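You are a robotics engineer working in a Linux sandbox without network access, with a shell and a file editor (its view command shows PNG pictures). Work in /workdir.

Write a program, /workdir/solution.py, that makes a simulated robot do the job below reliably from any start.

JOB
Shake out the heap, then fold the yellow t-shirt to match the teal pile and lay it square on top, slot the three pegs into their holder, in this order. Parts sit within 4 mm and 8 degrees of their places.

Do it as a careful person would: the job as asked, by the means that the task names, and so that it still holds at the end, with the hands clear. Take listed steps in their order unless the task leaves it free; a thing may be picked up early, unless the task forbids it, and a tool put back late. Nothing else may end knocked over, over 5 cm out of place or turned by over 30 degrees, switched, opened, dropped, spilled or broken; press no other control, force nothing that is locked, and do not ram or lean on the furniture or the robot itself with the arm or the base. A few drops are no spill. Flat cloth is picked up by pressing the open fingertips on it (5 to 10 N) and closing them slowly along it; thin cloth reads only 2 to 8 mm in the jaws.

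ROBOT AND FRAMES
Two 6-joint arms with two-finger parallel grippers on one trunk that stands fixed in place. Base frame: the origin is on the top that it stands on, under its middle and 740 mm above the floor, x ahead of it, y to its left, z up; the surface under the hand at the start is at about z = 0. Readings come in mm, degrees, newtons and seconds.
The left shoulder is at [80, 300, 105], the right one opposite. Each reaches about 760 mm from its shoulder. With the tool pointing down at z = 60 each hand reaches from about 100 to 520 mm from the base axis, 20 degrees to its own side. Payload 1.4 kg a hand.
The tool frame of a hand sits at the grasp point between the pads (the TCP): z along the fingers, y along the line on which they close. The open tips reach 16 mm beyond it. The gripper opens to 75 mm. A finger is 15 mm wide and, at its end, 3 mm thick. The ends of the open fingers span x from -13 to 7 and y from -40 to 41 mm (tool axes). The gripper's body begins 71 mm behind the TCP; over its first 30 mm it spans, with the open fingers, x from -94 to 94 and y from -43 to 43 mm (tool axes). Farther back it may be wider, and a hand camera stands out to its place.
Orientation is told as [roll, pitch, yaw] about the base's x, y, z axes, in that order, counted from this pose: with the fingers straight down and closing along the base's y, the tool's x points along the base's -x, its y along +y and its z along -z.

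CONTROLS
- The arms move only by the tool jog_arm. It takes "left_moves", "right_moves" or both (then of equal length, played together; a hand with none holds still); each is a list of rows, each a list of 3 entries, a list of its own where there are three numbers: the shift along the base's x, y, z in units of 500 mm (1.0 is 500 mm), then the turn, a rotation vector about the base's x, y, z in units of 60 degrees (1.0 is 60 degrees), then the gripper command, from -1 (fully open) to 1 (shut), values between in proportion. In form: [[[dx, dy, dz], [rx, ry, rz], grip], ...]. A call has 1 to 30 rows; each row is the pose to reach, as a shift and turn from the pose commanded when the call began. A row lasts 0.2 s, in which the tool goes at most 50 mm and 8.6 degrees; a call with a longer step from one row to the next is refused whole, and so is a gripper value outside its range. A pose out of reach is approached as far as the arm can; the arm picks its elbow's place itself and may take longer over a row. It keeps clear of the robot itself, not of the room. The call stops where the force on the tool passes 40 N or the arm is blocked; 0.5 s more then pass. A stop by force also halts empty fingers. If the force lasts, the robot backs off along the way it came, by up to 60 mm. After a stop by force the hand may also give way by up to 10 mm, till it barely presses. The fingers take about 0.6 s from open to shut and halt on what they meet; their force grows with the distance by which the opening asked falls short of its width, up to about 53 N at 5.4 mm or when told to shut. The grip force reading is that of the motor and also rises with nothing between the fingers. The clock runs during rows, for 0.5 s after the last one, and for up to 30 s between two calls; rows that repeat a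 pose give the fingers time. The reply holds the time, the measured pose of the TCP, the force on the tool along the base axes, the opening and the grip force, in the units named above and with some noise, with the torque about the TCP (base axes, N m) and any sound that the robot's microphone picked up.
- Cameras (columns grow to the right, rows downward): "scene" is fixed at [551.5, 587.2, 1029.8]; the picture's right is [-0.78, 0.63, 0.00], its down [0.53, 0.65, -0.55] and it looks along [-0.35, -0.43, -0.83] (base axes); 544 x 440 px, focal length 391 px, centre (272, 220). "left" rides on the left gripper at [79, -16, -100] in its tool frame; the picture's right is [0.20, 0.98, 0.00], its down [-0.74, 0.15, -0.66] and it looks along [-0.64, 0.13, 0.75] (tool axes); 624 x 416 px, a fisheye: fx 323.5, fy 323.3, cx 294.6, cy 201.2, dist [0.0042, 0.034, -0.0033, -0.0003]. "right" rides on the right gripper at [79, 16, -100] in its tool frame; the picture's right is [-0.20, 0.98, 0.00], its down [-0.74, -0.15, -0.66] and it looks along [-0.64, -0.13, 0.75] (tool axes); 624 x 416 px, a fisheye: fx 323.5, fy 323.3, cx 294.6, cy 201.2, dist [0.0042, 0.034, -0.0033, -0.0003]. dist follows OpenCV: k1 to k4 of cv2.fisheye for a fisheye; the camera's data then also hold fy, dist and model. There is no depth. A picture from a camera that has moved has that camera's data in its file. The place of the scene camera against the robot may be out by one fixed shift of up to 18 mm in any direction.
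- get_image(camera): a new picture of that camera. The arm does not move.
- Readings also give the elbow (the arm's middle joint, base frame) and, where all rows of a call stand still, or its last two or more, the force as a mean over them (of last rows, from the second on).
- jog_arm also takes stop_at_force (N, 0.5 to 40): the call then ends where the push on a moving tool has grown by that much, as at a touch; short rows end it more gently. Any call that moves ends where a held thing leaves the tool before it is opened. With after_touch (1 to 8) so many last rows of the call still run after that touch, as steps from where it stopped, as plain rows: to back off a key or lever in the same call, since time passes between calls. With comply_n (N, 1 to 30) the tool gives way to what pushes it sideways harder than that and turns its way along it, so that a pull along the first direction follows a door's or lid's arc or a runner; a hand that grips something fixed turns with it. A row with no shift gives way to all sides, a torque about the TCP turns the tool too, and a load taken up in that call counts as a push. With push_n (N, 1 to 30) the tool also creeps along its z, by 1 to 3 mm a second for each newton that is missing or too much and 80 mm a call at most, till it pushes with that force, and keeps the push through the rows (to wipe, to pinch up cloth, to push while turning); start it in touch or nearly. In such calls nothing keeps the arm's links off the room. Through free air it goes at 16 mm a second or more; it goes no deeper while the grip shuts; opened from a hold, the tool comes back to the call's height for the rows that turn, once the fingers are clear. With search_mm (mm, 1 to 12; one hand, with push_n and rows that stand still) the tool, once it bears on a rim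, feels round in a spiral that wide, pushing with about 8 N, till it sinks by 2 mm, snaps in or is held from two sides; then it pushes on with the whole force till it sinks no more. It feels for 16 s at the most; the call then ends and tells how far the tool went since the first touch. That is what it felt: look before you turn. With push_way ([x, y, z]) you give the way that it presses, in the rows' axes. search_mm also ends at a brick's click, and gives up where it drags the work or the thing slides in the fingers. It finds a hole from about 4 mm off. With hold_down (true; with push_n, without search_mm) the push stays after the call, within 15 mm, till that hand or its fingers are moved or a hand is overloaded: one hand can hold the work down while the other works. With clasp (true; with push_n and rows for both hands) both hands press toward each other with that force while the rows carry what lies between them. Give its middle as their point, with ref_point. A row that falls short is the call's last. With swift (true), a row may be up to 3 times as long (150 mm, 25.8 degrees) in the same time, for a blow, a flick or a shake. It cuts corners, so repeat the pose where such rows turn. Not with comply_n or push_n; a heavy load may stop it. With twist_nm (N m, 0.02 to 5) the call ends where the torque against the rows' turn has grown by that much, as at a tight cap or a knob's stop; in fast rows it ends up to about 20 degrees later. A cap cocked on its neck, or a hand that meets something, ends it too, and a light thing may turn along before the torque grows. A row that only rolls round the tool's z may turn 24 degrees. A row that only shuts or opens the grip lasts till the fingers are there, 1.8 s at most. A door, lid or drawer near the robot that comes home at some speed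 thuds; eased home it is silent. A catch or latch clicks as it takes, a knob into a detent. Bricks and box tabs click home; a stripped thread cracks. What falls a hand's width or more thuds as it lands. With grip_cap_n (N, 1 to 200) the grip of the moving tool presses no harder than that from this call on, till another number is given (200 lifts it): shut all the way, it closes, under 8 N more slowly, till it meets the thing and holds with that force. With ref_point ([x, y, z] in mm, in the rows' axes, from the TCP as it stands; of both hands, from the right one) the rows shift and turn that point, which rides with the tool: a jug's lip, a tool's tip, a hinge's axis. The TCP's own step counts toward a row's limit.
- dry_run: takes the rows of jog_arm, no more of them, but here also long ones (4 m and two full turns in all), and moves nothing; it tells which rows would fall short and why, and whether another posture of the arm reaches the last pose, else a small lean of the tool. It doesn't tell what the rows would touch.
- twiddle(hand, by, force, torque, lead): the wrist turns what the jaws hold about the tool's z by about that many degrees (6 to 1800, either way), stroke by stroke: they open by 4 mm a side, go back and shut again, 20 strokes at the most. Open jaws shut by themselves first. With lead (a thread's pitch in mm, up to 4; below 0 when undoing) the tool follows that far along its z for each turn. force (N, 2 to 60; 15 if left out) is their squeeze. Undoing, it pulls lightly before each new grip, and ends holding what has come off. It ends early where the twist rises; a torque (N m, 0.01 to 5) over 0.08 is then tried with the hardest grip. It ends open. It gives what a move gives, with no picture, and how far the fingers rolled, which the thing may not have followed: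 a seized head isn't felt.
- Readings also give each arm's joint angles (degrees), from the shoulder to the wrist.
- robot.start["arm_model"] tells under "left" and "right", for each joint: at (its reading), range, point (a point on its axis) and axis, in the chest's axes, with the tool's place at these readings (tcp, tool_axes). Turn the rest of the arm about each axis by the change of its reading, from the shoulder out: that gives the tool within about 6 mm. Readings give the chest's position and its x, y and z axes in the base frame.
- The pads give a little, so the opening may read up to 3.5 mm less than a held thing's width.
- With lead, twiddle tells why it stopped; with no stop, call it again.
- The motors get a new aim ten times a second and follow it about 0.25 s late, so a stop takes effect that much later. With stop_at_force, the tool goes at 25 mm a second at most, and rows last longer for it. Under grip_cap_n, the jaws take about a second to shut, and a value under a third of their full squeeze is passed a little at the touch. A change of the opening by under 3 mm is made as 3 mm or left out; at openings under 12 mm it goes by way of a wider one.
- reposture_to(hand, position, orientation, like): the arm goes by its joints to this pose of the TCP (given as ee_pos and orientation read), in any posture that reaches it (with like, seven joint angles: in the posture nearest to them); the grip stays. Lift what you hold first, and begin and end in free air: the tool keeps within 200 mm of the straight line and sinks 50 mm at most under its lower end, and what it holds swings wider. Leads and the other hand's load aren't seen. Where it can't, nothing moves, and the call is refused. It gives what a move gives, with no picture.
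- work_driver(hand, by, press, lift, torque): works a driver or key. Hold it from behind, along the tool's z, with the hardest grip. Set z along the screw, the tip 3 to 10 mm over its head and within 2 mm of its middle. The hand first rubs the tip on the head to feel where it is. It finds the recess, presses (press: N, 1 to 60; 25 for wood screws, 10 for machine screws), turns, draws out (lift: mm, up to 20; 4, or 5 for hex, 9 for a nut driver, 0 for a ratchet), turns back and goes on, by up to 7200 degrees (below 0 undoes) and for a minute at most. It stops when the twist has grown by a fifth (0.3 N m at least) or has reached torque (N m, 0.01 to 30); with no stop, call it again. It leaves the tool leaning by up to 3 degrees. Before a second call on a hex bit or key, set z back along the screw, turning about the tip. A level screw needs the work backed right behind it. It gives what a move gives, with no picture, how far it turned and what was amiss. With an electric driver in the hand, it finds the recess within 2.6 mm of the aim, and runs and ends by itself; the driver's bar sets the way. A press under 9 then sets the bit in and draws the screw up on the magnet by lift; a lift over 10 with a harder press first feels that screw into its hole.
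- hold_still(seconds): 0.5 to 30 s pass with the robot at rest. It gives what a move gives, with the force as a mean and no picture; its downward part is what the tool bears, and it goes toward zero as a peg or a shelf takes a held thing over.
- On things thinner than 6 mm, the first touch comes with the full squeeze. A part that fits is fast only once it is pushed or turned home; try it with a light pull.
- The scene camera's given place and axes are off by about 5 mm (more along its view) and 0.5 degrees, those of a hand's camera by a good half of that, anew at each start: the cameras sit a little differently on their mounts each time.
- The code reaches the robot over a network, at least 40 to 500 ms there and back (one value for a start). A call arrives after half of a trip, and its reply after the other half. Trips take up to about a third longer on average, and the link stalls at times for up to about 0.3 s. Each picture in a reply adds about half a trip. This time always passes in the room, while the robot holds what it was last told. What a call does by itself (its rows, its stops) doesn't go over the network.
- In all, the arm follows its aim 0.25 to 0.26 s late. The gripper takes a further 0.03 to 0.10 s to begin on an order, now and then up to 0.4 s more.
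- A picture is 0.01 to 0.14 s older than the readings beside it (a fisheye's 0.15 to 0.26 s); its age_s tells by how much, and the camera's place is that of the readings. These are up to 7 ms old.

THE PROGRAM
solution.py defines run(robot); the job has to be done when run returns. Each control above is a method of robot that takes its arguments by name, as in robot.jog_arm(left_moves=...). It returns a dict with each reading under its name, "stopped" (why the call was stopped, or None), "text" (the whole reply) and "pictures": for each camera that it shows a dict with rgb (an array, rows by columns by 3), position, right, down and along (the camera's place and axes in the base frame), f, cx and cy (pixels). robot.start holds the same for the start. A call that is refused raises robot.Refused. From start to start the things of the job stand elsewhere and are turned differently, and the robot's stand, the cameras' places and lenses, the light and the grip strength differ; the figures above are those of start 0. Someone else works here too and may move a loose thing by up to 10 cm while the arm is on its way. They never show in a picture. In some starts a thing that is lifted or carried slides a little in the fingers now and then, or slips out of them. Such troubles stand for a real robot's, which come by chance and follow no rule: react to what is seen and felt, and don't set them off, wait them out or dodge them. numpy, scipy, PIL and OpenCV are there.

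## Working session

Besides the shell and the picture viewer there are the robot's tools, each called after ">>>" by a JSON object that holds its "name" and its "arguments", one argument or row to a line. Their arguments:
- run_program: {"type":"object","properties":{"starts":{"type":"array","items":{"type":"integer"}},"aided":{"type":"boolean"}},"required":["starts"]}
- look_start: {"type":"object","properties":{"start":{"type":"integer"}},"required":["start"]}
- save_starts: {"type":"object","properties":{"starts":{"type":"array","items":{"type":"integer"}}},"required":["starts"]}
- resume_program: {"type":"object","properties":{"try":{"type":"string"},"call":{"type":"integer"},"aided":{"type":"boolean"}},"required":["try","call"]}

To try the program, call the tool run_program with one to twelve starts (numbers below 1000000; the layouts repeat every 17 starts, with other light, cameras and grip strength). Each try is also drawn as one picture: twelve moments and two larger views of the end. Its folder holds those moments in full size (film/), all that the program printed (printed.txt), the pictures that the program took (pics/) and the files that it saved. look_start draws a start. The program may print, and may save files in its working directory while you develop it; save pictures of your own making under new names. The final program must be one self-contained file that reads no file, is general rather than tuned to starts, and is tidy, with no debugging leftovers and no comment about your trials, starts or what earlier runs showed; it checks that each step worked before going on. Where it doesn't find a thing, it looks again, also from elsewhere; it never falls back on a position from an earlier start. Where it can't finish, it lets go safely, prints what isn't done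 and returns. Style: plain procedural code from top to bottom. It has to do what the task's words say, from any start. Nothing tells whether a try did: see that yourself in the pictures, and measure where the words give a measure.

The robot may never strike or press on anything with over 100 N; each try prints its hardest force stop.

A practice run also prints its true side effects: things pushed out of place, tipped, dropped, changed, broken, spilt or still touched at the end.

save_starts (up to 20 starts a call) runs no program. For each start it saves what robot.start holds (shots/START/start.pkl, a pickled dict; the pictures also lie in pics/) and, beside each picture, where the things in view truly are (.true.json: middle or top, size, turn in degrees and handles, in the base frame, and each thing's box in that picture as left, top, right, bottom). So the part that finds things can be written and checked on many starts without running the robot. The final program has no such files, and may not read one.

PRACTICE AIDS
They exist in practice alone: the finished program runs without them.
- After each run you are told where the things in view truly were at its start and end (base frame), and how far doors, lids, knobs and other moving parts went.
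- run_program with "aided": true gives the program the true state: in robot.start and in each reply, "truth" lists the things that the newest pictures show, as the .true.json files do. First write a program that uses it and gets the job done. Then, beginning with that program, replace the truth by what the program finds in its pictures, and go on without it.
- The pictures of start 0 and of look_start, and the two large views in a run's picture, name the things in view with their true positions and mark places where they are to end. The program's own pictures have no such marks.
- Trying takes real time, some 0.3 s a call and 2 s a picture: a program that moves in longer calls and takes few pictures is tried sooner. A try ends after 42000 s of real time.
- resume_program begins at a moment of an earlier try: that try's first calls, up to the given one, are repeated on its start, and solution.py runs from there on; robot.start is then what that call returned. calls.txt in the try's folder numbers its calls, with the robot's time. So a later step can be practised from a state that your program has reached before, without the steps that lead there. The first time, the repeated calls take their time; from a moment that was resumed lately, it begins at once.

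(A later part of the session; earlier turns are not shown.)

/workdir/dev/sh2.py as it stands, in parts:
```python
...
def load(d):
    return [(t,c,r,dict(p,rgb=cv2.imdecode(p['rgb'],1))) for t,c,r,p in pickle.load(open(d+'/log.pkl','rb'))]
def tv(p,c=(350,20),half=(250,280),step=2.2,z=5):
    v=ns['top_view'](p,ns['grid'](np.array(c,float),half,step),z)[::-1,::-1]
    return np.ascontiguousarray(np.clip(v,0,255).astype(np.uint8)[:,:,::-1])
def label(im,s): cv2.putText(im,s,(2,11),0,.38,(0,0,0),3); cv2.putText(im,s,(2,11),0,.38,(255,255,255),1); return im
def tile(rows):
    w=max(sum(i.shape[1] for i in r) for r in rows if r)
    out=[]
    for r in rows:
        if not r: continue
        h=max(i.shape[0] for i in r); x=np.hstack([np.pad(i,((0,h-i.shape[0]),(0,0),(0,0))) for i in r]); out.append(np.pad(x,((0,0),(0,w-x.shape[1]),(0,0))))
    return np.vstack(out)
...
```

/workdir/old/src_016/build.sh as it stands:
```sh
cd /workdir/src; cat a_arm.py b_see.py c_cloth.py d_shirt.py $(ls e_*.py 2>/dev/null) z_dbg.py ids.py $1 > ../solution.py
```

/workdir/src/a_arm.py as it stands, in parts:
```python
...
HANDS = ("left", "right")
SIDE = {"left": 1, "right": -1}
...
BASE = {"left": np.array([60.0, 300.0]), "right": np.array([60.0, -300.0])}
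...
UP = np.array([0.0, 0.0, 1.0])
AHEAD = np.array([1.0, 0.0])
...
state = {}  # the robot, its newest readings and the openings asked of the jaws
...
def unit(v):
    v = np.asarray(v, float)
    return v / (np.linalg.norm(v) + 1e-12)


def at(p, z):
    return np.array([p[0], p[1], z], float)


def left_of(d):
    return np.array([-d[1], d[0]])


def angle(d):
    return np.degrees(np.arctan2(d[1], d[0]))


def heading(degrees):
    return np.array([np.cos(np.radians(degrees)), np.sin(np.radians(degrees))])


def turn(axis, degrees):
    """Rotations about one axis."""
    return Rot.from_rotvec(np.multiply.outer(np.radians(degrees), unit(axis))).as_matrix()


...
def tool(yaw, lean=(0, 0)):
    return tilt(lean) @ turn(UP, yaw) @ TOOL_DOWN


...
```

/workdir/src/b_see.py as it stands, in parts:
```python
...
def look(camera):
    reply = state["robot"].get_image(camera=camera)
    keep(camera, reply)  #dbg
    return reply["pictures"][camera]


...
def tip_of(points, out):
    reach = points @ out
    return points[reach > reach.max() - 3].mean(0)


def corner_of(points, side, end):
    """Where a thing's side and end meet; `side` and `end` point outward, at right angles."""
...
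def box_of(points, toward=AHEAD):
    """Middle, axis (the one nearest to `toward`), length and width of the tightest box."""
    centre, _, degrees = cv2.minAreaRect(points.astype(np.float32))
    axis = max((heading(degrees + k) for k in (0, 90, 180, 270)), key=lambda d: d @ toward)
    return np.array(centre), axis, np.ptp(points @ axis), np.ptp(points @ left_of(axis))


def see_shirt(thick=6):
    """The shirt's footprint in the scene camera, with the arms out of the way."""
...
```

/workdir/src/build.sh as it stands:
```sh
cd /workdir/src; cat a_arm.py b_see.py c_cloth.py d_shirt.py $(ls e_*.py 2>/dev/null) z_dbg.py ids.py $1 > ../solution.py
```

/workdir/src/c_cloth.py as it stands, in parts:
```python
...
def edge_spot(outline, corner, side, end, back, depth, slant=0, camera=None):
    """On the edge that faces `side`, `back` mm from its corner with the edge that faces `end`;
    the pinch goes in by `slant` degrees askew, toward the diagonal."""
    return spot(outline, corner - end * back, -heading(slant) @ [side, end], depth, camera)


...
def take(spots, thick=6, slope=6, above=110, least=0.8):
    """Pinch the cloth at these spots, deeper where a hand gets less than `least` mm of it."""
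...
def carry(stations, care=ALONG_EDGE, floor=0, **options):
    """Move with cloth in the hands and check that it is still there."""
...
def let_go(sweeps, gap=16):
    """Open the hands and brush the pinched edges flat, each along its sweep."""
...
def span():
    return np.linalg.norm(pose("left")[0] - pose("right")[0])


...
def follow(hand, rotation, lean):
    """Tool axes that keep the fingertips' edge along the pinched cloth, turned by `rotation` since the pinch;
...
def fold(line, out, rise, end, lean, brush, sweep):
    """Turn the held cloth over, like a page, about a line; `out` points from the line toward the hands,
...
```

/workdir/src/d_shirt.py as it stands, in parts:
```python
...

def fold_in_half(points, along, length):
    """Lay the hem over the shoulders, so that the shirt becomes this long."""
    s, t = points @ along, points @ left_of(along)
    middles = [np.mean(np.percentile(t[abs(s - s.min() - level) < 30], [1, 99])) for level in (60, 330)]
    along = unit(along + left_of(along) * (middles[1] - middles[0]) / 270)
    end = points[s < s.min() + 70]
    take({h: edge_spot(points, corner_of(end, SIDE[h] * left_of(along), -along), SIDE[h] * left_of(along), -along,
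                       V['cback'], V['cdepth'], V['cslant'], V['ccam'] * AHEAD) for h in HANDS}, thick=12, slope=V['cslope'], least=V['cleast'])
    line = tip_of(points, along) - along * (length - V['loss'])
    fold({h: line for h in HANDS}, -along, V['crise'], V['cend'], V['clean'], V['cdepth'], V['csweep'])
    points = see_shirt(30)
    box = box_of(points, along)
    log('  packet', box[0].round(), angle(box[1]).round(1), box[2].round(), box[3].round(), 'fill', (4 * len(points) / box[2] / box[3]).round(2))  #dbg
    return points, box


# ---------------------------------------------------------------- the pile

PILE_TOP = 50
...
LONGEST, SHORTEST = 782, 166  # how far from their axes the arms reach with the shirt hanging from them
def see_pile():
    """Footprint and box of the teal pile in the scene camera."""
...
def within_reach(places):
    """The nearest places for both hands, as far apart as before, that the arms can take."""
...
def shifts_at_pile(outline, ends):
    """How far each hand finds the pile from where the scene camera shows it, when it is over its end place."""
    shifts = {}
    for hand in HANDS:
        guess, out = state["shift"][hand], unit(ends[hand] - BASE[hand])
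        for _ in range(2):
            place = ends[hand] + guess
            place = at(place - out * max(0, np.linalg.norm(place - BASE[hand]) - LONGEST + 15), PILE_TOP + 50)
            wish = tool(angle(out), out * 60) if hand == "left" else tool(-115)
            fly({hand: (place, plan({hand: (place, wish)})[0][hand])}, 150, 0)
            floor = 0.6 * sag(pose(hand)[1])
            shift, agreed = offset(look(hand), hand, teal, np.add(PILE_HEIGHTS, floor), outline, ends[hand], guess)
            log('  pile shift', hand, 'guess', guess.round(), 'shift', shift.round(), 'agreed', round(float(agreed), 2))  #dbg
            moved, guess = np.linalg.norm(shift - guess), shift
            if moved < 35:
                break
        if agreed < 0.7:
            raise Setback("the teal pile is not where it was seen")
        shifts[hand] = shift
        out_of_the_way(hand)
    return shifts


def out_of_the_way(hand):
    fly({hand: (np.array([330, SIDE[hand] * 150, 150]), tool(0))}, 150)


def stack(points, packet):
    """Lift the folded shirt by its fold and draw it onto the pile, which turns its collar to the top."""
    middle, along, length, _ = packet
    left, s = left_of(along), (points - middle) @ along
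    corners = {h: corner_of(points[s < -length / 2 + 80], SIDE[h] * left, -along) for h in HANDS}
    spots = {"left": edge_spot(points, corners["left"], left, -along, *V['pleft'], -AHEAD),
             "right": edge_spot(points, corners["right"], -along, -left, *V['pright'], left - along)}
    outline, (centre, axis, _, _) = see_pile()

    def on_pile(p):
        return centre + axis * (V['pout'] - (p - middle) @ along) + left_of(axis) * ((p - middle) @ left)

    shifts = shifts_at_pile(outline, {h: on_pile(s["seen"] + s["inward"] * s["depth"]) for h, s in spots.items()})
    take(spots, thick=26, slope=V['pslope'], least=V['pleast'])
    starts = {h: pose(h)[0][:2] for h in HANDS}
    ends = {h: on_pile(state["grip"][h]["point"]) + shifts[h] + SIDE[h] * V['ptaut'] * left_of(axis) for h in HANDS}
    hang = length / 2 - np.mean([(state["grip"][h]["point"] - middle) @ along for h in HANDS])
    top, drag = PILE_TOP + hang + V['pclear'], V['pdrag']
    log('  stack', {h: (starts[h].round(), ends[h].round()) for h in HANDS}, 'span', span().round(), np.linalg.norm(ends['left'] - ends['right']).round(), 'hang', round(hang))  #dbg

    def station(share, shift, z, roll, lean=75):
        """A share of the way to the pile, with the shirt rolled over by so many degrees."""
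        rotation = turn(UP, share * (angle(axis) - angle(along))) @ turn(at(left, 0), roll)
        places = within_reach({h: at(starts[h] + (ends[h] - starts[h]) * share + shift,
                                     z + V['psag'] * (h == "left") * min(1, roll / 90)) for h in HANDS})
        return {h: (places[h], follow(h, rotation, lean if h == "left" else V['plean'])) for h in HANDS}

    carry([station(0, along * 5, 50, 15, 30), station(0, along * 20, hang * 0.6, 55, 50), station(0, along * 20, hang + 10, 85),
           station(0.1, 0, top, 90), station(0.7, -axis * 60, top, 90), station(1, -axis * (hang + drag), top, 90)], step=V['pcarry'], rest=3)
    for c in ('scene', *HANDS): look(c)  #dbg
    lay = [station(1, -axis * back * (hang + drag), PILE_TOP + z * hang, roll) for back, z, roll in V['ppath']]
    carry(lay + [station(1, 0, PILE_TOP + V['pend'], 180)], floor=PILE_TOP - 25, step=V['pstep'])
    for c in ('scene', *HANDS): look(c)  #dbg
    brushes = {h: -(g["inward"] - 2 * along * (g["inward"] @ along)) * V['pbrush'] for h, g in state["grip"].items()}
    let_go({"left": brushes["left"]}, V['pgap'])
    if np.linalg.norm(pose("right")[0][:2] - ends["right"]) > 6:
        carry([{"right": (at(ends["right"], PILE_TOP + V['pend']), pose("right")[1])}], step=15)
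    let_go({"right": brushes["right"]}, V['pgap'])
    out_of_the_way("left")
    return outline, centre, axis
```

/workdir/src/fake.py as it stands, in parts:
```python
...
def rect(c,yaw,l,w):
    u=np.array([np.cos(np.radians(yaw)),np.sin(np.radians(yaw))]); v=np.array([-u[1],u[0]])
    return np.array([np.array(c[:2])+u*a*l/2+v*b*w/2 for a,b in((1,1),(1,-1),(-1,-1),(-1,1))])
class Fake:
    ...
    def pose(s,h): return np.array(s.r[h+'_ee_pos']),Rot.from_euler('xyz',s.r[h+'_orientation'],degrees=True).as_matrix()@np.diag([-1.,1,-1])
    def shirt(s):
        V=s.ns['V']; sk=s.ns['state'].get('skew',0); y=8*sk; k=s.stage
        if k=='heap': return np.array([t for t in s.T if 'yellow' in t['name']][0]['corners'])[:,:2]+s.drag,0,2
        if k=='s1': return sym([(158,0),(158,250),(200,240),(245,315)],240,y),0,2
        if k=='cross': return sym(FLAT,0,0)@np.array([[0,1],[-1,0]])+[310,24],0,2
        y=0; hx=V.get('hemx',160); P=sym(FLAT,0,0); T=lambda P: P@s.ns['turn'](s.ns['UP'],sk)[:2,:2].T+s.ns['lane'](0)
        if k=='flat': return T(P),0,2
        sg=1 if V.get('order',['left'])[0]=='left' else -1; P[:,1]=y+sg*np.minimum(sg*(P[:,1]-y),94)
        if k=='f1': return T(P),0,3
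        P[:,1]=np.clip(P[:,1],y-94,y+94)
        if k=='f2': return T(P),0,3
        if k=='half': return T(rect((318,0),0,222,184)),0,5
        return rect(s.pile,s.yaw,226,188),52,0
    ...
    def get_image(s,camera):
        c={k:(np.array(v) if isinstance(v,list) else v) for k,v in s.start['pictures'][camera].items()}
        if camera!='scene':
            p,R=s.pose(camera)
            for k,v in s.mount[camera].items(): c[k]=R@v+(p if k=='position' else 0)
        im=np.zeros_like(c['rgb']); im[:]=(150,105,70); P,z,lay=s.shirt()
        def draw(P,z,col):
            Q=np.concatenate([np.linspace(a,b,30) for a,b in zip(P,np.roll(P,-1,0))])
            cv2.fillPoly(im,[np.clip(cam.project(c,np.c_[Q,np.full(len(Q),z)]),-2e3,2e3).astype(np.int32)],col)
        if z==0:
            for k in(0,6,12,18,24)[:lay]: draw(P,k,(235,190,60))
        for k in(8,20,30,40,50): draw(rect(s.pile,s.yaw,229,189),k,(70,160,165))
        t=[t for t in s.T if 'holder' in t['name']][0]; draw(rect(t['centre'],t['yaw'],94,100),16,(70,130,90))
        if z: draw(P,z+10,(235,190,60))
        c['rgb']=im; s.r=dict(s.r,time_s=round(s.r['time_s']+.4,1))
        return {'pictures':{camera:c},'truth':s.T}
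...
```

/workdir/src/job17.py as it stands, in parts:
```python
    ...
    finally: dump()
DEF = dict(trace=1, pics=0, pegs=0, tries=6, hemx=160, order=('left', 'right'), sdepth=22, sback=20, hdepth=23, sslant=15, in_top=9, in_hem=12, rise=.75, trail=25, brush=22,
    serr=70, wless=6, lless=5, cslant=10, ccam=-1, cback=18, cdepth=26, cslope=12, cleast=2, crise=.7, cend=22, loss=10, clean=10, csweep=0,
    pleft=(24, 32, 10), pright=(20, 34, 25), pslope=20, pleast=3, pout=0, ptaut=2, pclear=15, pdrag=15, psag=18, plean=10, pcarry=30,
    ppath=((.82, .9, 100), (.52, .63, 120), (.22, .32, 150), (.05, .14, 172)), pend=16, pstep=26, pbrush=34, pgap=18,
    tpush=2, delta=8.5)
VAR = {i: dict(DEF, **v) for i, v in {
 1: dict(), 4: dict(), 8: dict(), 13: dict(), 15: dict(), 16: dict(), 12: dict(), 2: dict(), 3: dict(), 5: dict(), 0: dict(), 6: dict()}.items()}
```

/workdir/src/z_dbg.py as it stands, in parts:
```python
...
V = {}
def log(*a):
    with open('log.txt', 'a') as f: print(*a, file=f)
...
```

```bash
cd /workdir; ls runs; ls dev; cat dev/sh2.py; cat dev/st.sh; cat dev/mont.py; cat src/job15.py
```

```text
002_start3
003_start11
003_start3
003_start4
003_start6
003_start9
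004_start1
004_start13
004_start15
004_start16
004_start2
004_start3
004_start4
004_start5
004_start6
004_start7
004_start8
004_start9
005_start1
005_start13
005_start15
005_start2
005_start3
005_start4
005_start6
005_start9
006_start1
006_start13
006_start15
006_start16
006_start2
006_start3
006_start4
006_start5
006_start6
006_start7
006_start8
006_start9
007_start1
008_start2
009_start1
009_start2
010_start1
010_start2
012_start1
012_start13
012_start15
012_start16
012_start18
012_start21
012_start25
012_start30
012_start32
012_start33
012_start4
012_start8
013_start1
013_start2
013_start3
013_start4
013_start5
013_start6
014_start1
014_start13
014_start15
014_start16
014_start18
014_start2
014_start21
014_start25
014_start3
014_start4
014_start5
014_start8
015_start0
015_start1
015_start12
015_start13
015_start2
015_start3
015_start4
015_start5
015_start6
015_start7
015_start8
015_start9
016_start0
016_start1
016_start12
016_start13
016_start15
016_start16
016_start2
016_start3
016_start4
016_start5
016_start6
016_start8
017_start1
018_start4
arms.py
cam.py
col.pkl
e1.py
e2.py
e3.py
e4.py
e5.py
e6.py
face.py
fake.py
fitcol.py
floorfit.py
ids.py
kin.py
lib0.py
lib1.py
lib2.py
lib3.py
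mont.py
pf.py
pin.py
pl.sh
ps.py
reg.py
s3.py
scan.py
seg_t.py
sh2.py
sheet.py
st.sh
v_tmp.py
ws.txt
# sh2.py out pattern-of-tags runs...   top views (scene + survey) per run, one row per run
import sys,pickle,cv2,numpy as np,re,os
ns={}; exec(open('/workdir/src/a_arm.py').read()+open('/workdir/src/b_see.py').read(),ns)
def load(d):
    return [(t,c,r,dict(p,rgb=cv2.imdecode(p['rgb'],1))) for t,c,r,p in pickle.load(open(d+'/log.pkl','rb'))]
def tv(p,c=(350,20),half=(250,280),step=2.2,z=5):
    v=ns['top_view'](p,ns['grid'](np.array(c,float),half,step),z)[::-1,::-1]
    return np.ascontiguousarray(np.clip(v,0,255).astype(np.uint8)[:,:,::-1])
def label(im,s): cv2.putText(im,s,(2,11),0,.38,(0,0,0),3); cv2.putText(im,s,(2,11),0,.38,(255,255,255),1); return im
def tile(rows):
    w=max(sum(i.shape[1] for i in r) for r in rows if r)
    out=[]
    for r in rows:
        if not r: continue
        h=max(i.shape[0] for i in r); x=np.hstack([np.pad(i,((0,h-i.shape[0]),(0,0),(0,0))) for i in r]); out.append(np.pad(x,((0,0),(0,w-x.shape[1]),(0,0))))
    return np.vstack(out)
if __name__=='__main__':
    out,pat=sys.argv[1:3]; step=float(os.environ.get('STEP',2.2)); a,b=map(int,os.environ.get('SL','0,99').split(',')); per=int(os.environ.get('PER',1))
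    c=eval(os.environ.get('C','350,20')); half=eval(os.environ.get('H','250,280')); z=float(os.environ.get('Z',5))
    rows=[]
    for d in sys.argv[3:]:
        rows.append([label(tv(p,c,half,step,z),'%s #%d %s'%(d.split('start')[-1],r['n'],t[:14])) for t,cm,r,p in [e for e in load(d) if re.search(pat,e[0]+'_'+e[1])][a:b]])
    rows=[sum(rows[i:i+per],[]) for i in range(0,len(rows),per)]
    cv2.imwrite(out,tile(rows),[1,88])
# st.sh run stage : log lines of a stage
awk -v pat="$2" '/^#/{on=($2 ~ pat)} on||prev{print} {prev=0}' $1/log.txt | grep -v "plan " | sed -e 's/np.float64//g; s/wall [0-9]*//' | cut -c1-${3:-170}
import sys,glob,os
from PIL import Image,ImageDraw
# usage: mont.py out cols scale file-or-glob...
out,cols,sc=sys.argv[1],int(sys.argv[2]),float(sys.argv[3])
F=[f for g in sys.argv[4:] for f in sorted(glob.glob(g))]
I=[Image.open(f).convert('RGB') for f in F]
w=int(max(i.width for i in I)*sc); h=int(max(i.height for i in I)*sc)
im=Image.new('RGB',(w*cols,h*((len(I)+cols-1)//cols)))
for k,(f,i) in enumerate(zip(F,I)):
    i=i.resize((int(i.width*sc),int(i.height*sc)),Image.LANCZOS)
    d=ImageDraw.Draw(i); t='/'.join(f.replace('/pics','').split('/')[-2:])[:-4]; d.rectangle((0,0,6*len(t)+4,11),fill=0); d.text((2,0),t,fill=(255,255,255))
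    im.paste(i,((k%cols)*w,(k//cols)*h))
im.save(out); print(len(F),im.size)
def survey(hand, p, z=0, height=360):
    look_down(hand, at(p, z), height)
def job():
    choose_lane(measure_pile())
    take_heap(); shake_and_lay()
    points = see_shirt(); hem, along, _, _ = body_frame(points)
    survey('left', hem + along * 170, height=280)
    if V['A']: turn_over(points, along)
    else:
        take_hem(points, along, left_of(AHEAD)); state['half'] = span() / 2
    lay_by_hem()
    points = see_shirt(); hem, along, _, _ = body_frame(points)
    survey('left', hem + along * 340, height=280)
    if V['spull']:
        spread_sleeves(points, hem, along)
        points = see_shirt(); hem, along, _, _ = body_frame(points)
    widths = np.array([94.5, 94.5])
    for hand in V['order']:
        fold_side(points, hem, along, hand, widths)
        points = see_shirt(12)
        widths = 94.5 - 0.6 * np.clip(edges(points, hem, along, hand) - 94.5, -20, 20)
    edges(points, hem, along, V['order'][0])
    survey('right', hem + along * 250, height=330); park()
    fold_in_half(points, along, V["clen"])
    points = see_shirt(22)
    out = heading(V['pside'])
    packet = box_of(footprint(look_down('left', at(points.mean(0), 15), 280), yellow, points.mean(0), 240, 2, (8, 22)), out)
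    log('  packet', packet, box_of(points, out))
    park((300, -400), 200); pile = see_pile(toward=out)[:2] + ((189, 229) if V['pside'] else (229, 189))
    stack(packet, pile)
    look_down('right', at(pile[0], 60), 280); park((300, -450), 200); look('scene')
def run(robot):
    begin(robot); V.update(VAR[which(robot)]); log(V)
    try: job()
    except Setback as e: log('STOPPED', e); print('STOPPED', e); look('scene')
    finally: dump()
DEF = dict(trace=0, pics=0, A=0, push=7, taut=3, top=430, drop=370, hemx=165, order=('left', 'right'), spull=40, slift=30, sdepth=22,
    sfar=450, sback=6, hdepth=25, in_top=4, in_hem=8, rise=.75, trail=25, brush=22,
    cslant=30, cback=18, cdepth=28, cslope=15, crise=.7, cend=16, loss=17, clen=222, clean=15, csweep=160,
    pdepth=45, pslope=15, pout=0, plean=0, pclear=30, pdrag=0, ppath=((.93, .98), (.6, .7), (.25, .36), (.06, .18)), pend=16, pstep=26, pbrush=45, pgap=18)
FX = ((.5, 8, .5), (.2, .1, .1), (.2, .1, .1)); FY = ((.2, .1, .1), (.5, 8, .5), (.2, .1, .1))
M = dict(pside=-90, pcam=(-1, 0), pcare=FX, pmid=8, pvia=1.4, pdrag=15)
P = dict(pside=90, pcam=(-1, 0), pcare=FX, pmid=8, pvia=.8, pslope=11)
E = dict(pside=0, pcam=(0, -1), pcare=FY, pmid=0, pvia=.4, pdrag=-10)
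VAR = {i: dict(DEF, **dict(v, A=int(i % 17 in (0,2,3,5,6,7,9,10,11,14)))) for i, v in {
 1: dict(M), 4: dict(E, spull=0), 8: dict(E, pdepth=32, pbrush=32, sfar=999), 13: dict(M, pdepth=58, pbrush=58, spull=0, crise=.55),
 15: dict(P, cback=28), 16: dict(M, pdepth=32, pbrush=32, sfar=0, order=('right', 'left')), 12: dict(M, pdrag=50, pclear=10, spull=0),
 2: dict(P, pdepth=58, pbrush=58, spull=0), 3: dict(E, pdepth=58, pbrush=58, crise=.85), 5: dict(M, pslope=25, order=('right', 'left')), 0: dict(M, pmid=20), 6: dict(M, spull=0, pdrag=0, cback=10)}.items()}
```

View /workdir/start0/pics/000_scene.png

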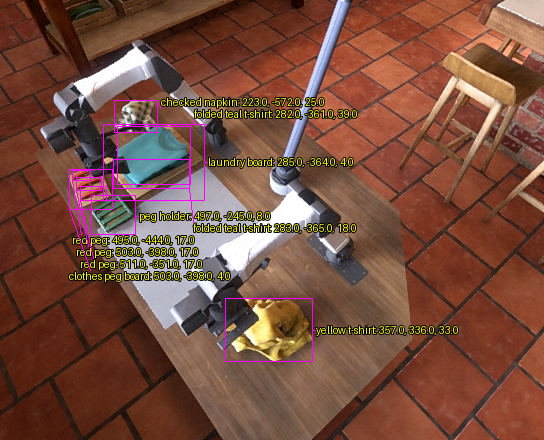

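```bash
cd /workdir; cat shots/1/pics/000_scene.true.json | python -c "
import json,sys
d=json.load(sys.stdin)
for k,v in d.items():
    if k=='things':
        for t in v: print({a:b for a,b in t.items() if a not in('box',)})
    else: print(k,v)
" | cut -c1-420; ls runs/016_start1 | head -80; cat src/job16.py
```

```text
time_s 0.0
{'name': 'yellow t-shirt', 'centre': [347.0, 174.0, 33.0], 'corners': [[319.0, 286.0, 6.0], [253.0, 192.0, 18.0], [421.0, 75.0, 5.0], [447.0, 125.0, 1.0]], 'top_z': 115.0, 'own_corners': [[412.0, 177.0, 2.0], [357.0, 179.0, 1.0], [319.0, 272.0, 1.0], [404.0, 96.0, 6.0]], 'lies_open': 0.2, 'neck': [265.0, 180.0, 2.0]}
{'name': 'peg holder', 'centre': [500.0, -392.0, 8.0], 'size': [100.0, 96.0, 16.0], 'yaw': 86.0, 'tilt': 0, 'foot_top_z': [0.0, 16.0]}
{'name': 'red peg', 'centre': [501.0, -587.0, 17.0], 'size': [13.0, 76.0, 17.0], 'yaw': 93.0, 'tilt': 0, 'foot_top_z': [8.0, 25.0]}
{'name': 'red peg', 'centre': [498.0, -540.0, 17.0], 'size': [13.0, 76.0, 17.0], 'yaw': 93.0, 'tilt': 0, 'foot_top_z': [8.0, 25.0]}
{'name': 'red peg', 'centre': [496.0, -493.0, 17.0], 'size': [13.0, 76.0, 17.0], 'yaw': 93.0, 'tilt': 0, 'foot_top_z': [8.0, 25.0]}
{'name': 'folded teal t-shirt', 'centre': [275.0, -494.0, 39.0], 'size': [189.0, 229.0, 21.0], 'yaw': 96.0, 'tilt': 0, 'foot_top_z': [29.0, 50.0]}
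{'name': 'folded teal t-shirt', 'centre': [274.0, -501.0, 18.0], 'size': [189.0, 229.0, 21.0], 'yaw': 93.0, 'tilt': 0, 'foot_top_z': [6.0, 30.0]}
{'name': 'laundry board', 'centre': [278.0, -497.0, 4.0], 'size': [220.0, 270.0, 8.0], 'yaw': 95.0, 'tilt': 0, 'foot_top_z': [0.0, 8.0]}
{'name': 'checked napkin', 'centre': [223.0, -722.0, 25.0], 'corners': [[222.0, -648.0, 3.0], [148.0, -725.0, 39.0], [192.0, -816.0, 8.0], [313.0, -754.0, 2.0]], 'top_z': 78.0, 'own_corners': [[254.0, -725.0, 1.0], [195.0, -649.0, 5.0], [148.0, -725.0, 39.0], [313.0, -754.0, 2.0]], 'lies_open': 0.2}
{'name': 'clothes peg board', 'centre': [498.0, -540.0, 4.0], 'size': [150.0, 100.0, 8.0], 'yaw': 93.0, 'tilt': 0, 'foot_top_z': [0.0, 8.0]}
calls.txt
film
film.png
log.pkl
log.txt
pics
printed.txt
solution.py
v002_measure_pile.see_pile_scene.jpg
v005_measure_pile.look_down_right.jpg
v008_choose_lane.look_down_right.jpg
v010_take_heap.see_shirt_scene.jpg
v013_take_heap.look_down_left.jpg
v015_take_heap.take.pinch_left.jpg
v016_take_heap.take.pinch_right.jpg
v029_see_shirt_scene.jpg
v032_survey.look_down_left.jpg
v034_take_hem.take.pinch_left.jpg
v035_take_hem.take.pinch_right.jpg
v042_see_shirt_scene.jpg
v045_survey.look_down_left.jpg
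v047_spread_sleeves.take.pinch_left.jpg
v048_spread_sleeves.take.pinch_right.jpg
v055_see_shirt_scene.jpg
v057_fold_side.take.pinch_left.jpg
v058_fold_side.take.pinch_right.jpg
v062_fold_side.fold.let_go_left.jpg
v063_fold_side.fold.let_go_right.jpg
v066_see_shirt_scene.jpg
v068_fold_side.take.pinch_right.jpg
v069_fold_side.take.pinch_left.jpg
v073_fold_side.fold.let_go_left.jpg
v074_fold_side.fold.let_go_right.jpg
v077_see_shirt_scene.jpg
v080_survey.look_down_right.jpg
v083_fold_in_half.take.pinch_left.jpg
v084_fold_in_half.take.pinch_right.jpg
v089_fold_in_half.fold.let_go_left.jpg
v090_fold_in_half.fold.let_go_right.jpg
v093_see_shirt_scene.jpg
v096_look_down_left.jpg
v098_see_pile_scene.jpg
v100_stack.box_from_edge_right.jpg
v102_stack.box_from_edge_right.jpg
v104_stack.box_from_edge_right.jpg
v106_stack.box_from_edge_right.jpg
v108_stack.take.pinch_right.jpg
v112_stack_scene.jpg
v113_stack_right.jpg
v116_stack_scene.jpg
v117_stack_right.jpg
v119_stack_scene.jpg
v120_stack_right.jpg
v124_look_down_right.jpg
v126_job_scene.jpg
def job():
    park((300, -400), 200)
    home = centre, axis, length, width = see_pile()
    goal = np.array([min(centre[0] + 12, 294), -59 - 158])
    push_board(centre, axis, width, goal - centre)
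    park(); pile = see_pile(goal)
    push_board(pile[0], pile[1], pile[3], home[0] + [6, 0] - pile[0], 90)
    park((300, -450), 200); see_pile()
    slot_pegs(home[0] + [220, 20])
def run(robot):
    begin(robot); V.update(VAR[which(robot)]); log(V)
    try: job()
    except Setback as e: log('STOPPED', e); print('STOPPED', e); look('scene')
    finally: dump()
DEF = dict(pegs=1, pics=1, boff=14, blean=18, bopen=64, bpush=5, bstep=18, tpush=2, delta=7, carry=20, looks=4, hover=11, search=4, ipush=6)
VAR = {i: dict(DEF, **v) for i, v in {
 0: dict(), 1: dict(search=0), 2: dict(blean=12, search=0, ipush=3), 3: dict(blean=25), 4: dict(bopen=40, search=0), 5: dict(bpush=8, ipush=10),
 6: dict(bpush=3, search=0), 7: dict(bopen=20, delta=9), 8: dict(bstep=30, search=0, delta=9), 9: dict(blean=25, bpush=8, search=2), 12: dict(blean=5, search=0), 13: dict(blean=25, bopen=40, bstep=30)}.items()}
```

```bash
cd /workdir; python - <<'E'
import sys; sys.path.insert(0,'dev')
from sh2 import *
import glob
for run in ('014_start1',):
    print([(r['n'],t,c) for t,c,r,p in load('runs/'+run)][-16:])
rows=[]
for d in sorted(glob.glob('runs/016_*')):
    L=load(d)
    a=[e for e in L if e[0].startswith('survey') and e[1]=='right']
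    b=[e for e in L if e[0]=='look_down' and e[1]=='left']
    rows.append([label(tv(e[3],(380,0),(240,140),1.6,10),d[-7:]) for e in a[:1]]+[label(tv(e[3],(380,0),(240,140),1.6,20),d[-7:]) for e in b[:1]])
cv2.imwrite('/tmp/a.jpg',tile([sum(rows[i:i+4],[]) for i in range(0,12,4)]))
E
```

```text
[(160, 'stack.take.pinch', 'right'), (163, 'stack', 'left'), (164, 'stack', 'right'), (165, 'stack', 'scene'), (167, 'stack', 'scene'), (169, 'stack.let_go', 'left'), (170, 'stack.let_go', 'right'), (173, 'stack.let_go', 'left'), (174, 'stack.let_go', 'right'), (177, 'survey.look_down', 'left'), (179, 'see_shirt', 'scene'), (181, 'push_board', 'right'), (184, 'push_board', 'right'), (191, 'push_board', 'right'), (195, 'survey.look_down', 'right'), (197, 'job', 'scene')]
```

View /tmp/a.jpg

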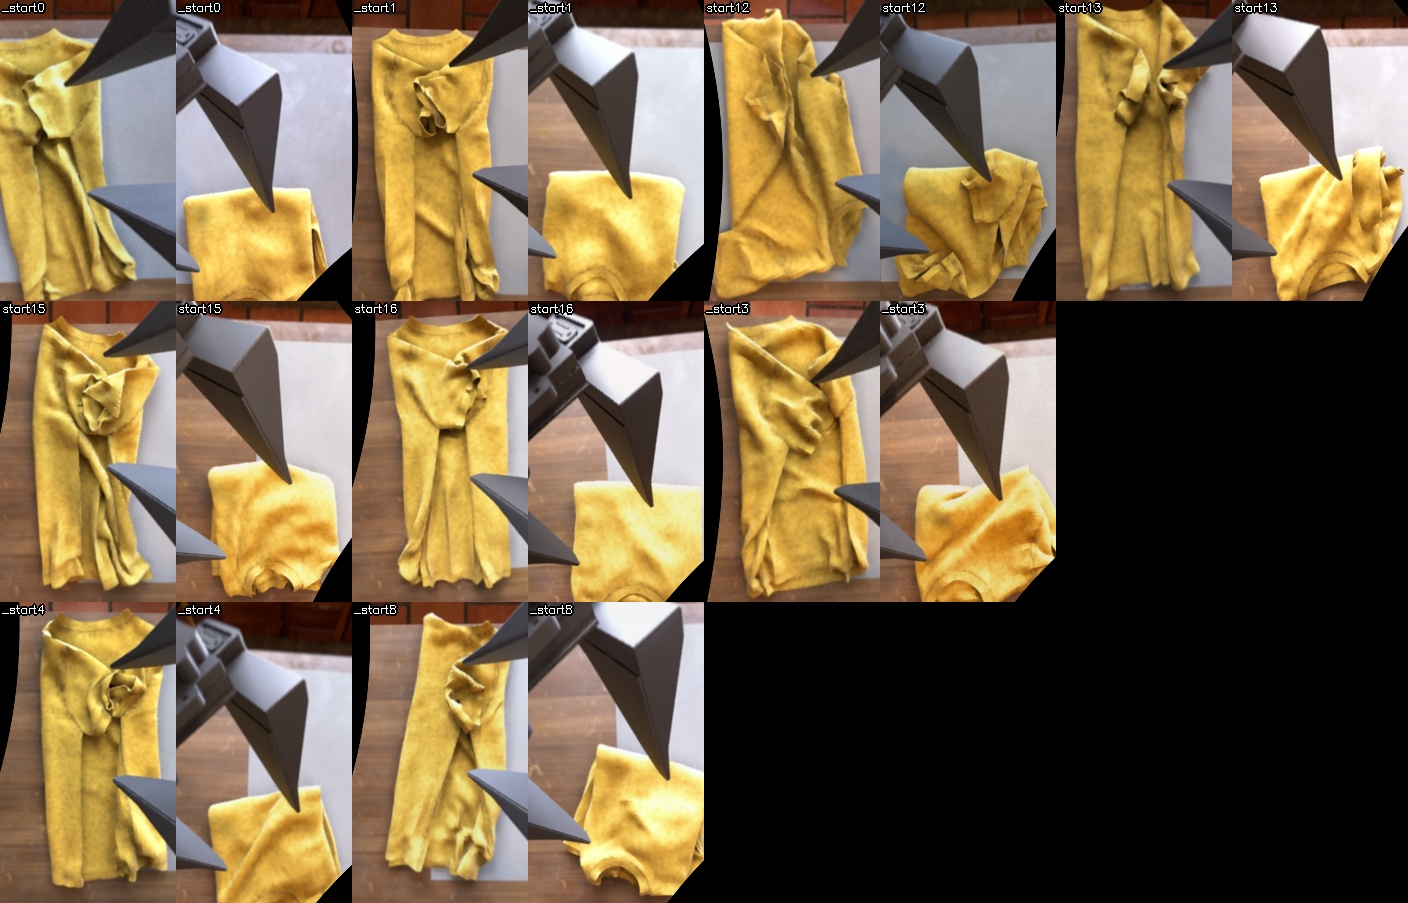

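```bash
cd /workdir; python - <<'E'
import re
s=open('src/d_shirt.py').read()
a=s.index('def fold_in_half'); b=s.index('# ---------------------------------------------------------------- the pile')
s=s[:a]+'''def fold_in_half(points, along, length):
    """Lay the hem over the shoulders, so that the shirt becomes this long."""
    s, t = points @ along, points @ left_of(along)
    middles = [np.mean(np.percentile(t[abs(s - s.min() - level) < 30], [1, 99])) for level in (60, 330)]
    along = unit(along + left_of(along) * (middles[1] - middles[0]) / 270)
    out = -along if V['flip'] else along
    end = points[points @ out > (points @ out).max() - 90]
    take({h: edge_spot(points, corner_of(end, SIDE[h] * left_of(along), out), SIDE[h] * left_of(along), out,
                       V['cback'], V['cdepth'], V['cslant'], V['ccam'] * AHEAD) for h in HANDS}, thick=12, slope=V['cslope'], least=V['cleast'])
    line = tip_of(points, along) - along * (length - V['loss'])
    fold({h: line for h in HANDS}, out, V['crise'], V['cend'], V['clean'], V['cdepth'], V['csweep'])
    points = see_shirt(30)
    box = box_of(points, along)
    log('  packet', box[0].round(), angle(box[1]).round(1), box[2].round(), box[3].round(), 'fill', (4 * len(points) / box[2] / box[3]).round(2))  #dbg
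    return points, box


'''+s[b:]
s=s.replace('''np.linalg.norm(place - BASE[hand]) - LONGEST + 15), PILE_TOP + 50)
            wish = tool(angle(out), out * 60) if hand == "left" else tool(-115)''','''np.linalg.norm(place - BASE[hand]) - LONGEST + 50), PILE_TOP + 45)
            wish = tool(angle(out) + 100, out * 55) if hand == "left" else tool(V['pyaw'])''')
a=s.index('def stack')
s=s[:a]+'''def stack(points, packet):
    """Lift the folded shirt by its fold and draw it onto the pile, which turns its collar to the top."""
    middle, along, length, _ = packet
    body = along if V['flip'] else -along
    left, s = left_of(along), (points - middle) @ body
    spots = {}
    for h in HANDS:
        kind, back, depth, slant, camera = V['p' + h]
        sides = (SIDE[h] * left, -body)
        spots[h] = edge_spot(points, corner_of(points[s < -length / 2 + 80], *sides), *sides[::1 if kind == 'side' else -1], back, depth, slant, heading(camera))
    outline, (centre, axis, _, _) = see_pile()

    def on_pile(p):
        return centre + axis * (V['pout'] - (p - middle) @ body) + left_of(axis) * ((p - middle) @ left)

    shifts = shifts_at_pile(outline, {h: on_pile(s["seen"] + s["inward"] * s["depth"]) for h, s in spots.items()})
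    take(spots, thick=26, slope=V['pslope'], least=V['pleast'])
    starts = {h: pose(h)[0][:2] for h in HANDS}
    ends = {h: on_pile(state["grip"][h]["point"]) + shifts[h] + SIDE[h] * V['ptaut'] * left_of(axis) for h in HANDS}
    hang = length / 2 - np.mean([(state["grip"][h]["point"] - middle) @ body for h in HANDS])
    top, drag = PILE_TOP + hang + V['pclear'], V['pdrag']
    log('  stack', {h: (starts[h].round(), ends[h].round()) for h in HANDS}, 'span', span().round(), np.linalg.norm(ends['left'] - ends['right']).round(), 'hang', round(hang))  #dbg

    def station(share, shift, z, roll, lean=75):
        """A share of the way to the pile, with the shirt rolled over by so many degrees."""
        places = within_reach({h: at(starts[h] + (ends[h] - starts[h]) * share + shift,
                                     z + V['psag'] * (h == "left") * share) for h in HANDS})
        roll = roll if V['flip'] else -min(roll, 180 - roll)
        return {h: (places[h], follow(h, turn(UP, share * (angle(axis) - angle(along))) @ turn(at(left, 0), roll * V['proll'][h == "right"]),
                                      lean if h == "left" else V['plean'])) for h in HANDS}

    lift = V['plift']
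    carry([station(0, body * 5, 50, 15, 20), station(0, body * lift * .6, hang * 0.6, 55, 30), station(0, body * lift, hang + 10, 85, 40),
           station(0.1, body * lift * .6, top, 90, 50), station(0.7, -axis * 60, top, 90), station(1, -axis * (hang + drag), top, 90)], step=V['pcarry'], rest=3)
    for c in ('scene', *HANDS): look(c)  #dbg
    lay = [station(1, -axis * back * (hang + drag), PILE_TOP + z * hang, roll) for back, z, roll in V['ppath']]
    carry(lay + [station(1, 0, PILE_TOP + V['pend'], 180)], floor=PILE_TOP - 25, step=V['pstep'])
    for c in ('scene', *HANDS): look(c)  #dbg
    inward = state["grip"]["right"]["inward"]
    inward = inward - 2 * along * (inward @ along) * V['flip']
    let_go({"left": -unit(pose("left")[1][:2, 2]) * (V['pbrush'] + 8)}, V['pgap'])
    if np.linalg.norm(pose("right")[0][:2] - ends["right"]) > 6:
        carry([{"right": (at(ends["right"], PILE_TOP + V['pend']), pose("right")[1])}], step=15)
    let_go({"right": -inward * V['pbrush']}, V['pgap'])
    out_of_the_way("left")
    return outline, centre, axis
'''
open('src/d_shirt.py','w').write(s)
j=open('src/job17.py').read()
a=j.index('DEF = ')
j=j[:a]+'''DEF = dict(trace=1, pics=0, pegs=0, tries=6, hemx=160, order=('left', 'right'), sdepth=22, sback=20, hdepth=23, sslant=15, in_top=9, in_hem=12, rise=.75, trail=25, brush=22,
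    serr=70, wless=6, lless=5, cslant=10, ccam=-1, cback=18, cdepth=26, cslope=12, cleast=2, crise=.7, cend=22, loss=0, clean=10, csweep=0,
    pslope=20, pleast=3, pout=0, ptaut=2, pclear=15, pdrag=5, psag=18, plean=10, pcarry=30, plift=30,
    ppath=((.82, .9, 100), (.52, .63, 120), (.22, .32, 150), (.05, .14, 172)), pend=16, pstep=26, pbrush=34, pgap=18,
    tpush=2, delta=8.5)
N = dict(flip=0, cback=22, pleft=('side', 22, 30, 0, 180), pright=('side', 22, 30, 10, 180), proll=(1, 0), pyaw=0)
T = dict(flip=1, pleft=('side', 22, 30, 0, 180), pright=('end', 20, 34, 25, 135), proll=(0, 1), pyaw=-115)
D = dict(T, pleft=('side', 8, 36, 40, 45), proll=(1, 1))
VAR = {i: dict(DEF, **v) for i, v in {
 1: dict(N), 4: dict(T), 8: dict(D), 13: dict(N), 15: dict(T), 16: dict(D), 12: dict(N), 2: dict(N), 3: dict(T), 5: dict(D), 0: dict(T), 6: dict(N)}.items()}
'''
open('src/job17.py','w').write(j)
f=open('src/fake.py').read()
f=f.replace("return T(rect((318,0),0,222,184)),0,5","return T(rect((318 if V['flip'] else 105,0),0,210,176)),0,5").replace("draw(rect(s.pile,s.yaw,229,189),k","draw(rect(s.pile,s.yaw,214,174),k")
open('src/fake.py','w').write(f)
E
sh src/build.sh job17.py; for i in 2 3 5; do python src/fake.py $i; cp /tmp/fk/log.txt /tmp/log$i.txt; done; grep -E "plan stack|  stack|pile" /tmp/log2.txt | cut -c1-260 | sed 's/plan stack//; s/  */ /g'
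```

```text
END 2 208.5 cpu 15 bad [] gap [(117.5, 69, 44, 77)]
END 3 197.5 cpu 15 bad [(93.1, 'right', [202.0, 151.0, 79.0], [57.0, 58.0, 40.0, 90.0, 32.0, 73.0])] gap [(67.9, 11, 126, 54), (109.5, 69, 43, 78), (169.5, 15, 98, 79)]
END 5 197.8 cpu 13 bad [] gap [(108.9, 70, 48, 74)]
#1 see_pile.park.fly t 2.3 wall 0 ['']
 TRUTH pile [284.0, -519.0, 39.0] 90.0
 pile [ 283. -518.] -0.0 218.0 176.0
 TRUTH pile [284.0, -519.0, 39.0] 90.0
 TRUTH pile [284.0, -519.0, 39.0] 90.0
 TRUTH pile [284.0, -519.0, 39.0] 90.0
 TRUTH pile [284.0, -519.0, 39.0] 90.0
 TRUTH pile [284.0, -519.0, 39.0] 90.0
 TRUTH pile [284.0, -519.0, 39.0] 90.0
 TRUTH pile [284.0, -519.0, 39.0] 90.0
#89 stack.see_pile.park t 162.8 wall 12 ['']
 TRUTH pile [284.0, -519.0, 39.0] 90.0
 pile [ 283. -518.] -0.0 218.0 176.0
#91 stack.shifts_at_pile.fly t 166.9 wall 12 ['']
 pile shift left guess [-4. -8.] shift [-2. 0.] agreed 0.99
#93 stack.shifts_at_pile.out_of_the_way t 169.6 wall 12 ['']
#94 stack.shifts_at_pile.fly t 172.1 wall 12 ['']
 pile shift right guess [2. 2.] shift [-1. -1.] agreed 0.99
#96 stack.shifts_at_pile.out_of_the_way t 174.6 wall 13 ['']
 .take.pinch 0.00 l p[350 90 3] q[-24 22 105 44 -18 -25] x[-1. 0. -0.] z[-0. -0.3 -0.9] s0 ex0 r p[356 -94 3] q[24 26 99 50 19 14] x[-1. -0.2 0. ] z[-0.1 0.3 -0.9] s0 ex0
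 .take.pinch 0.00 l p[354 89 3] q[-24 23 104 44 -18 -25] x[-1. 0. -0.] z[-0. -0.3 -0.9] s0 ex0 r p[353 -91 3] q[24 26 99 49 19 15] x[-1. -0.2 0. ] z[-0.1 0.3 -0.9] s0 ex0
 stack {'left': (array([354., 59.]), array([ 369., -445.])), 'right': (array([348., -62.]), array([ 365., -590.]))} span 122.0 145.0 hang 198
 .carry.planned 0.01 l p[350 59 50] q[-32 12 107 40 -9 -31] x[-1. 0. -0.2] z[ 0.2 -0.3 -0.9] s0 ex2 r p[343 -62 50] q[32 24 90 60 12 23] x[-1. -0.2 -0. ] z[-0. 0.2 -1. ] s0 ex2
 .carry.planned 0.03 l p[343 59 84] q[-36 -4 120 27 -4 -26] x[-0.9 0.1 -0.5] z[ 0.4 -0.4 -0.8] s0 ex5 r p[337 -62 84] q[33 23 83 69 11 23] x[-1. -0.2 -0. ] z[-0. 0.2 -1. ] s0 ex1
 .carry.planned 0.05 l p[336 59 119] q[-38 -18 134 11 -2 -20] x[-0.7 0.1 -0.7] z[ 0.6 -0.5 -0.6] s0 ex8 r p[330 -62 119] q[33 22 77 76 11 24] x[-1. -0.2 -0. ] z[-0. 0.2 -1. ] s0 ex1
 .carry.planned 0.05 l p[330 59 163] q[-33 -29 144 -4 -16 -8] x[-0.4 0.1 -0.9] z[ 0.6 -0.7 -0.3] s0 ex4 r p[324 -62 163] q[33 20 69 83 13 24] x[-1. -0.2 -0. ] z[-0. 0.3 -1. ] s0 ex2
 .carry.planned 0.09 l p[324 59 208] q[-26 -33 148 -18 -32 0] x[-0.1 0.1 -1. ] z[ 0.5 -0.9 -0.1] s0 ex3 r p[318 -62 208] q[30 14 69 83 20 23] x[-1. -0.1 -0.1] z[ 0. 0.4 -0.9] s0 ex5
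 .carry.planned 0.08 l p[331 34 236] q[-24 -23 142 -26 -47 -1] x[-0. 0. -1.] z[ 0.3 -0.9 -0. ] s0 ex1 r p[325 -88 235] q[23 9 70 83 25 20] x[-1. -0.1 -0.1] z[ 0.1 0.5 -0.9] s0 ex10
 .carry.planned 0.13 l p[338 9 264] q[-24 -15 132 -26 -55 0] x[-0. -0. -1.] z[ 0.2 -1. -0. ] s0 ex0 r p[ 332 -115 263] q[17 5 70 83 30 16] x[-1. -0. -0.2] z[ 0.2 0.6 -0.8] s0 ex15
 .carry.planned 0.18 l p[331 -51 267] q[-33 -5 124 -29 -55 0] x[ 0. -0. -1.] z[ 0. -1. 0.] s0 ex0 r p[ 325 -178 263] q[ 8 -3 77 83 26 8] x[-0.9 -0. -0.3] z[ 0.3 0.5 -0.8] s0 ex22
 .carry.planned 0.26 l p[ 325 -112 269] q[-41 2 115 -27 -49 0] x[-0. -0. -1.] z[ 0. -1. -0.] s0 ex0 r p[ 319 -242 263] q[ 2 -10 80 83 17 -2] x[-0.9 -0.1 -0.5] z[ 0.4 0.3 -0.9] s0 ex28
 .carry.planned 0.29 l p[ 318 -173 271] q[-48 11 106 -28 -42 -1] x[ 0. -0. -1.] z[-0. -1. 0.] s0 ex1 r p[ 313 -305 263] q[ 0 -13 82 83 1 -10] x[-0.9 -0.2 -0.5] z[ 0.5 0. -0.9] s0 ex28
 .carry.planned 0.23 l p[ 311 -233 273] q[-55 19 95 -25 -34 -1] x[-0. -0. -1.] z[ 0. -1. 0.] s0 ex1 r p[ 306 -368 263] q[ -3 -12 83 83 -13 -18] x[-0.9 -0.2 -0.4] z[ 0.4 -0.3 -0.9] s0 ex22
 .carry.planned 0.17 l p[ 305 -294 275] q[-60 29 81 -22 -27 -1] x[ 0. -0. -1.] z[ 0. -1. 0.] s0 ex2 r p[ 300 -432 263] q[-12 -8 81 83 -20 -29] x[-0.9 -0.3 -0.2] z[ 0.3 -0.4 -0.9] s0 ex13
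 .carry.planned 0.13 l p[ 259 -344 277] q[-67 36 70 -17 -22 -1] x[-0. -0. -1.] z[ 0. -1. 0.] s0 ex1 r p[ 254 -485 263] q[-24 -11 84 83 -21 -38] x[-1. -0.2 -0.1] z[ 0.2 -0.5 -0.9] s0 ex6
 .carry.planned 0.13 l p[ 213 -395 279] q[-74 45 56 -13 -14 0] x[ 0. -0. -1.] z[ 0. -1. 0.] s0 ex2 r p[ 208 -538 263] q[-42 -10 83 83 -15 -53] x[-1. -0.2 -0. ] z[ 0.1 -0.5 -0.9] s0 ex3
 .carry.planned 0.29 l p[ 166 -445 281] q[-78 60 39 -24 -15 -9] x[-0.1 -0.2 -1. ] z[-0.1 -1. 0.2] s1 ex15 r p[ 163 -590 263] q[-57 -16 93 69 -11 -69] x[-1. -0.2 -0.1] z[ 0.1 -0.6 -0.8] s0 ex3
 TRUTH pile [284.0, -519.0, 39.0] 90.0
 .carry.planned 0.05 l p[ 185 -445 263] q[-78 59 42 -23 -9 -9] x[-0.1 -0.2 -1. ] z[ 0.1 -1. 0.2] s0 ex5 r p[ 181 -590 245] q[-55 -10 89 72 -9 -67] x[-1. -0.2 -0.1] z[ 0.1 -0.5 -0.9] s0 ex2
 .carry.planned 0.12 l p[ 203 -445 246] q[-76 61 41 -20 -9 -13] x[-0.2 -0.2 -1. ] z[ 0.1 -1. 0.2] s1 ex9 r p[ 199 -590 228] q[-53 -1 81 80 -8 -65] x[-1. -0.2 -0. ] z[ 0.1 -0.3 -0.9] s0 ex2
 .carry.planned 0.10 l p[ 233 -445 219] q[-74 63 40 -19 -6 -20] x[-0.3 -0.2 -0.9] z[ 0.2 -1. 0.1] s1 ex9 r p[ 229 -590 201] q[-51 8 76 83 -5 -62] x[-1. -0.2 -0. ] z[ 0.1 -0.2 -1. ] s0 ex2
 .carry.planned 0.11 l p[ 264 -445 192] q[-72 67 38 -20 -5 -30] x[-0.5 -0.2 -0.9] z[ 0.2 -1. 0.1] s1 ex11 r p[ 260 -590 174] q[-47 15 73 83 -5 -58] x[-1. -0.2 -0. ] z[ 0. -0.2 -1. ] s0 ex1
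 .carry.planned 0.13 l p[ 294 -440 162] q[-69 71 36 -20 -6 -43] x[-0.7 -0.2 -0.7] z[ 0.3 -1. 0.1] s1 ex13 r p[ 290 -586 144] q[-46 22 70 83 -1 -56] x[-1. -0.2 -0. ] z[ 0.1 -0.1 -1. ] s0 ex2
 .carry.planned 0.18 l p[ 324 -436 131] q[-67 76 34 -21 -5 -58] x[-0.8 -0.3 -0.5] z[ 0.3 -0.9 0. ] s2 ex17 r p[ 321 -581 113] q[-43 29 66 83 1 -54] x[-1. -0.2 -0. ] z[ 0. -0. -1.] s0 ex2
 .carry.planned 0.24 l p[ 359 -423 96] q[-63 80 32 -20 -7 -76] x[-0.9 -0.3 -0.2] z[ 0.3 -0.9 -0. ] s2 ex20 r p[ 355 -568 78] q[-39 38 61 83 2 -49] x[-1. -0.2 -0. ] z[-0. 0.1 -1. ] s0 ex1
 .carry.planned 0.25 l p[ 369 -419 84] q[-62 82 32 -21 -7 -88] x[-0.9 -0.4 -0. ] z[ 0.4 -0.9 -0. ] s2 ex21 r p[ 365 -564 66] q[-38 40 60 82 3 -49] x[-1. -0.2 -0. ] z[ 0. 0.1 -1. ] s0 ex1
 TRUTH pile [284.0, -519.0, 39.0] 90.0
 .let_go.planned 0.09 l p[ 354 -380 97] q[-60 66 58 -30 -15 -87] x[-1. -0.3 -0. ] z[ 0.3 -1. -0.1] s0 ex6
 .let_go.planned 0.00 l p[ 349 -368 153] q[-62 56 68 -31 -8 -88] x[-0.9 -0.4 -0. ] z[ 0.4 -0.9 -0. ] s0 ex0
 .carry.planned 0.00 r p[ 365 -590 66] q[-40 43 56 82 2 -50] x[-1. -0.2 -0. ] z[ 0. 0. -1.] s0 ex1
 .let_go.planned 0.01 r p[ 371 -624 70] q[-43 46 48 83 3 -54] x[-1. -0.2 -0.1] z[ 0.1 -0. -1. ] s0 ex3
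 .let_go.planned 0.09 r p[ 373 -634 126] q[-43 40 46 83 2 -55] x[-1. -0.2 -0.1] z[ 0.2 -0.1 -1. ] s0 ex7
 TRUTH pile [284.0, -519.0, 39.0] 90.0
```

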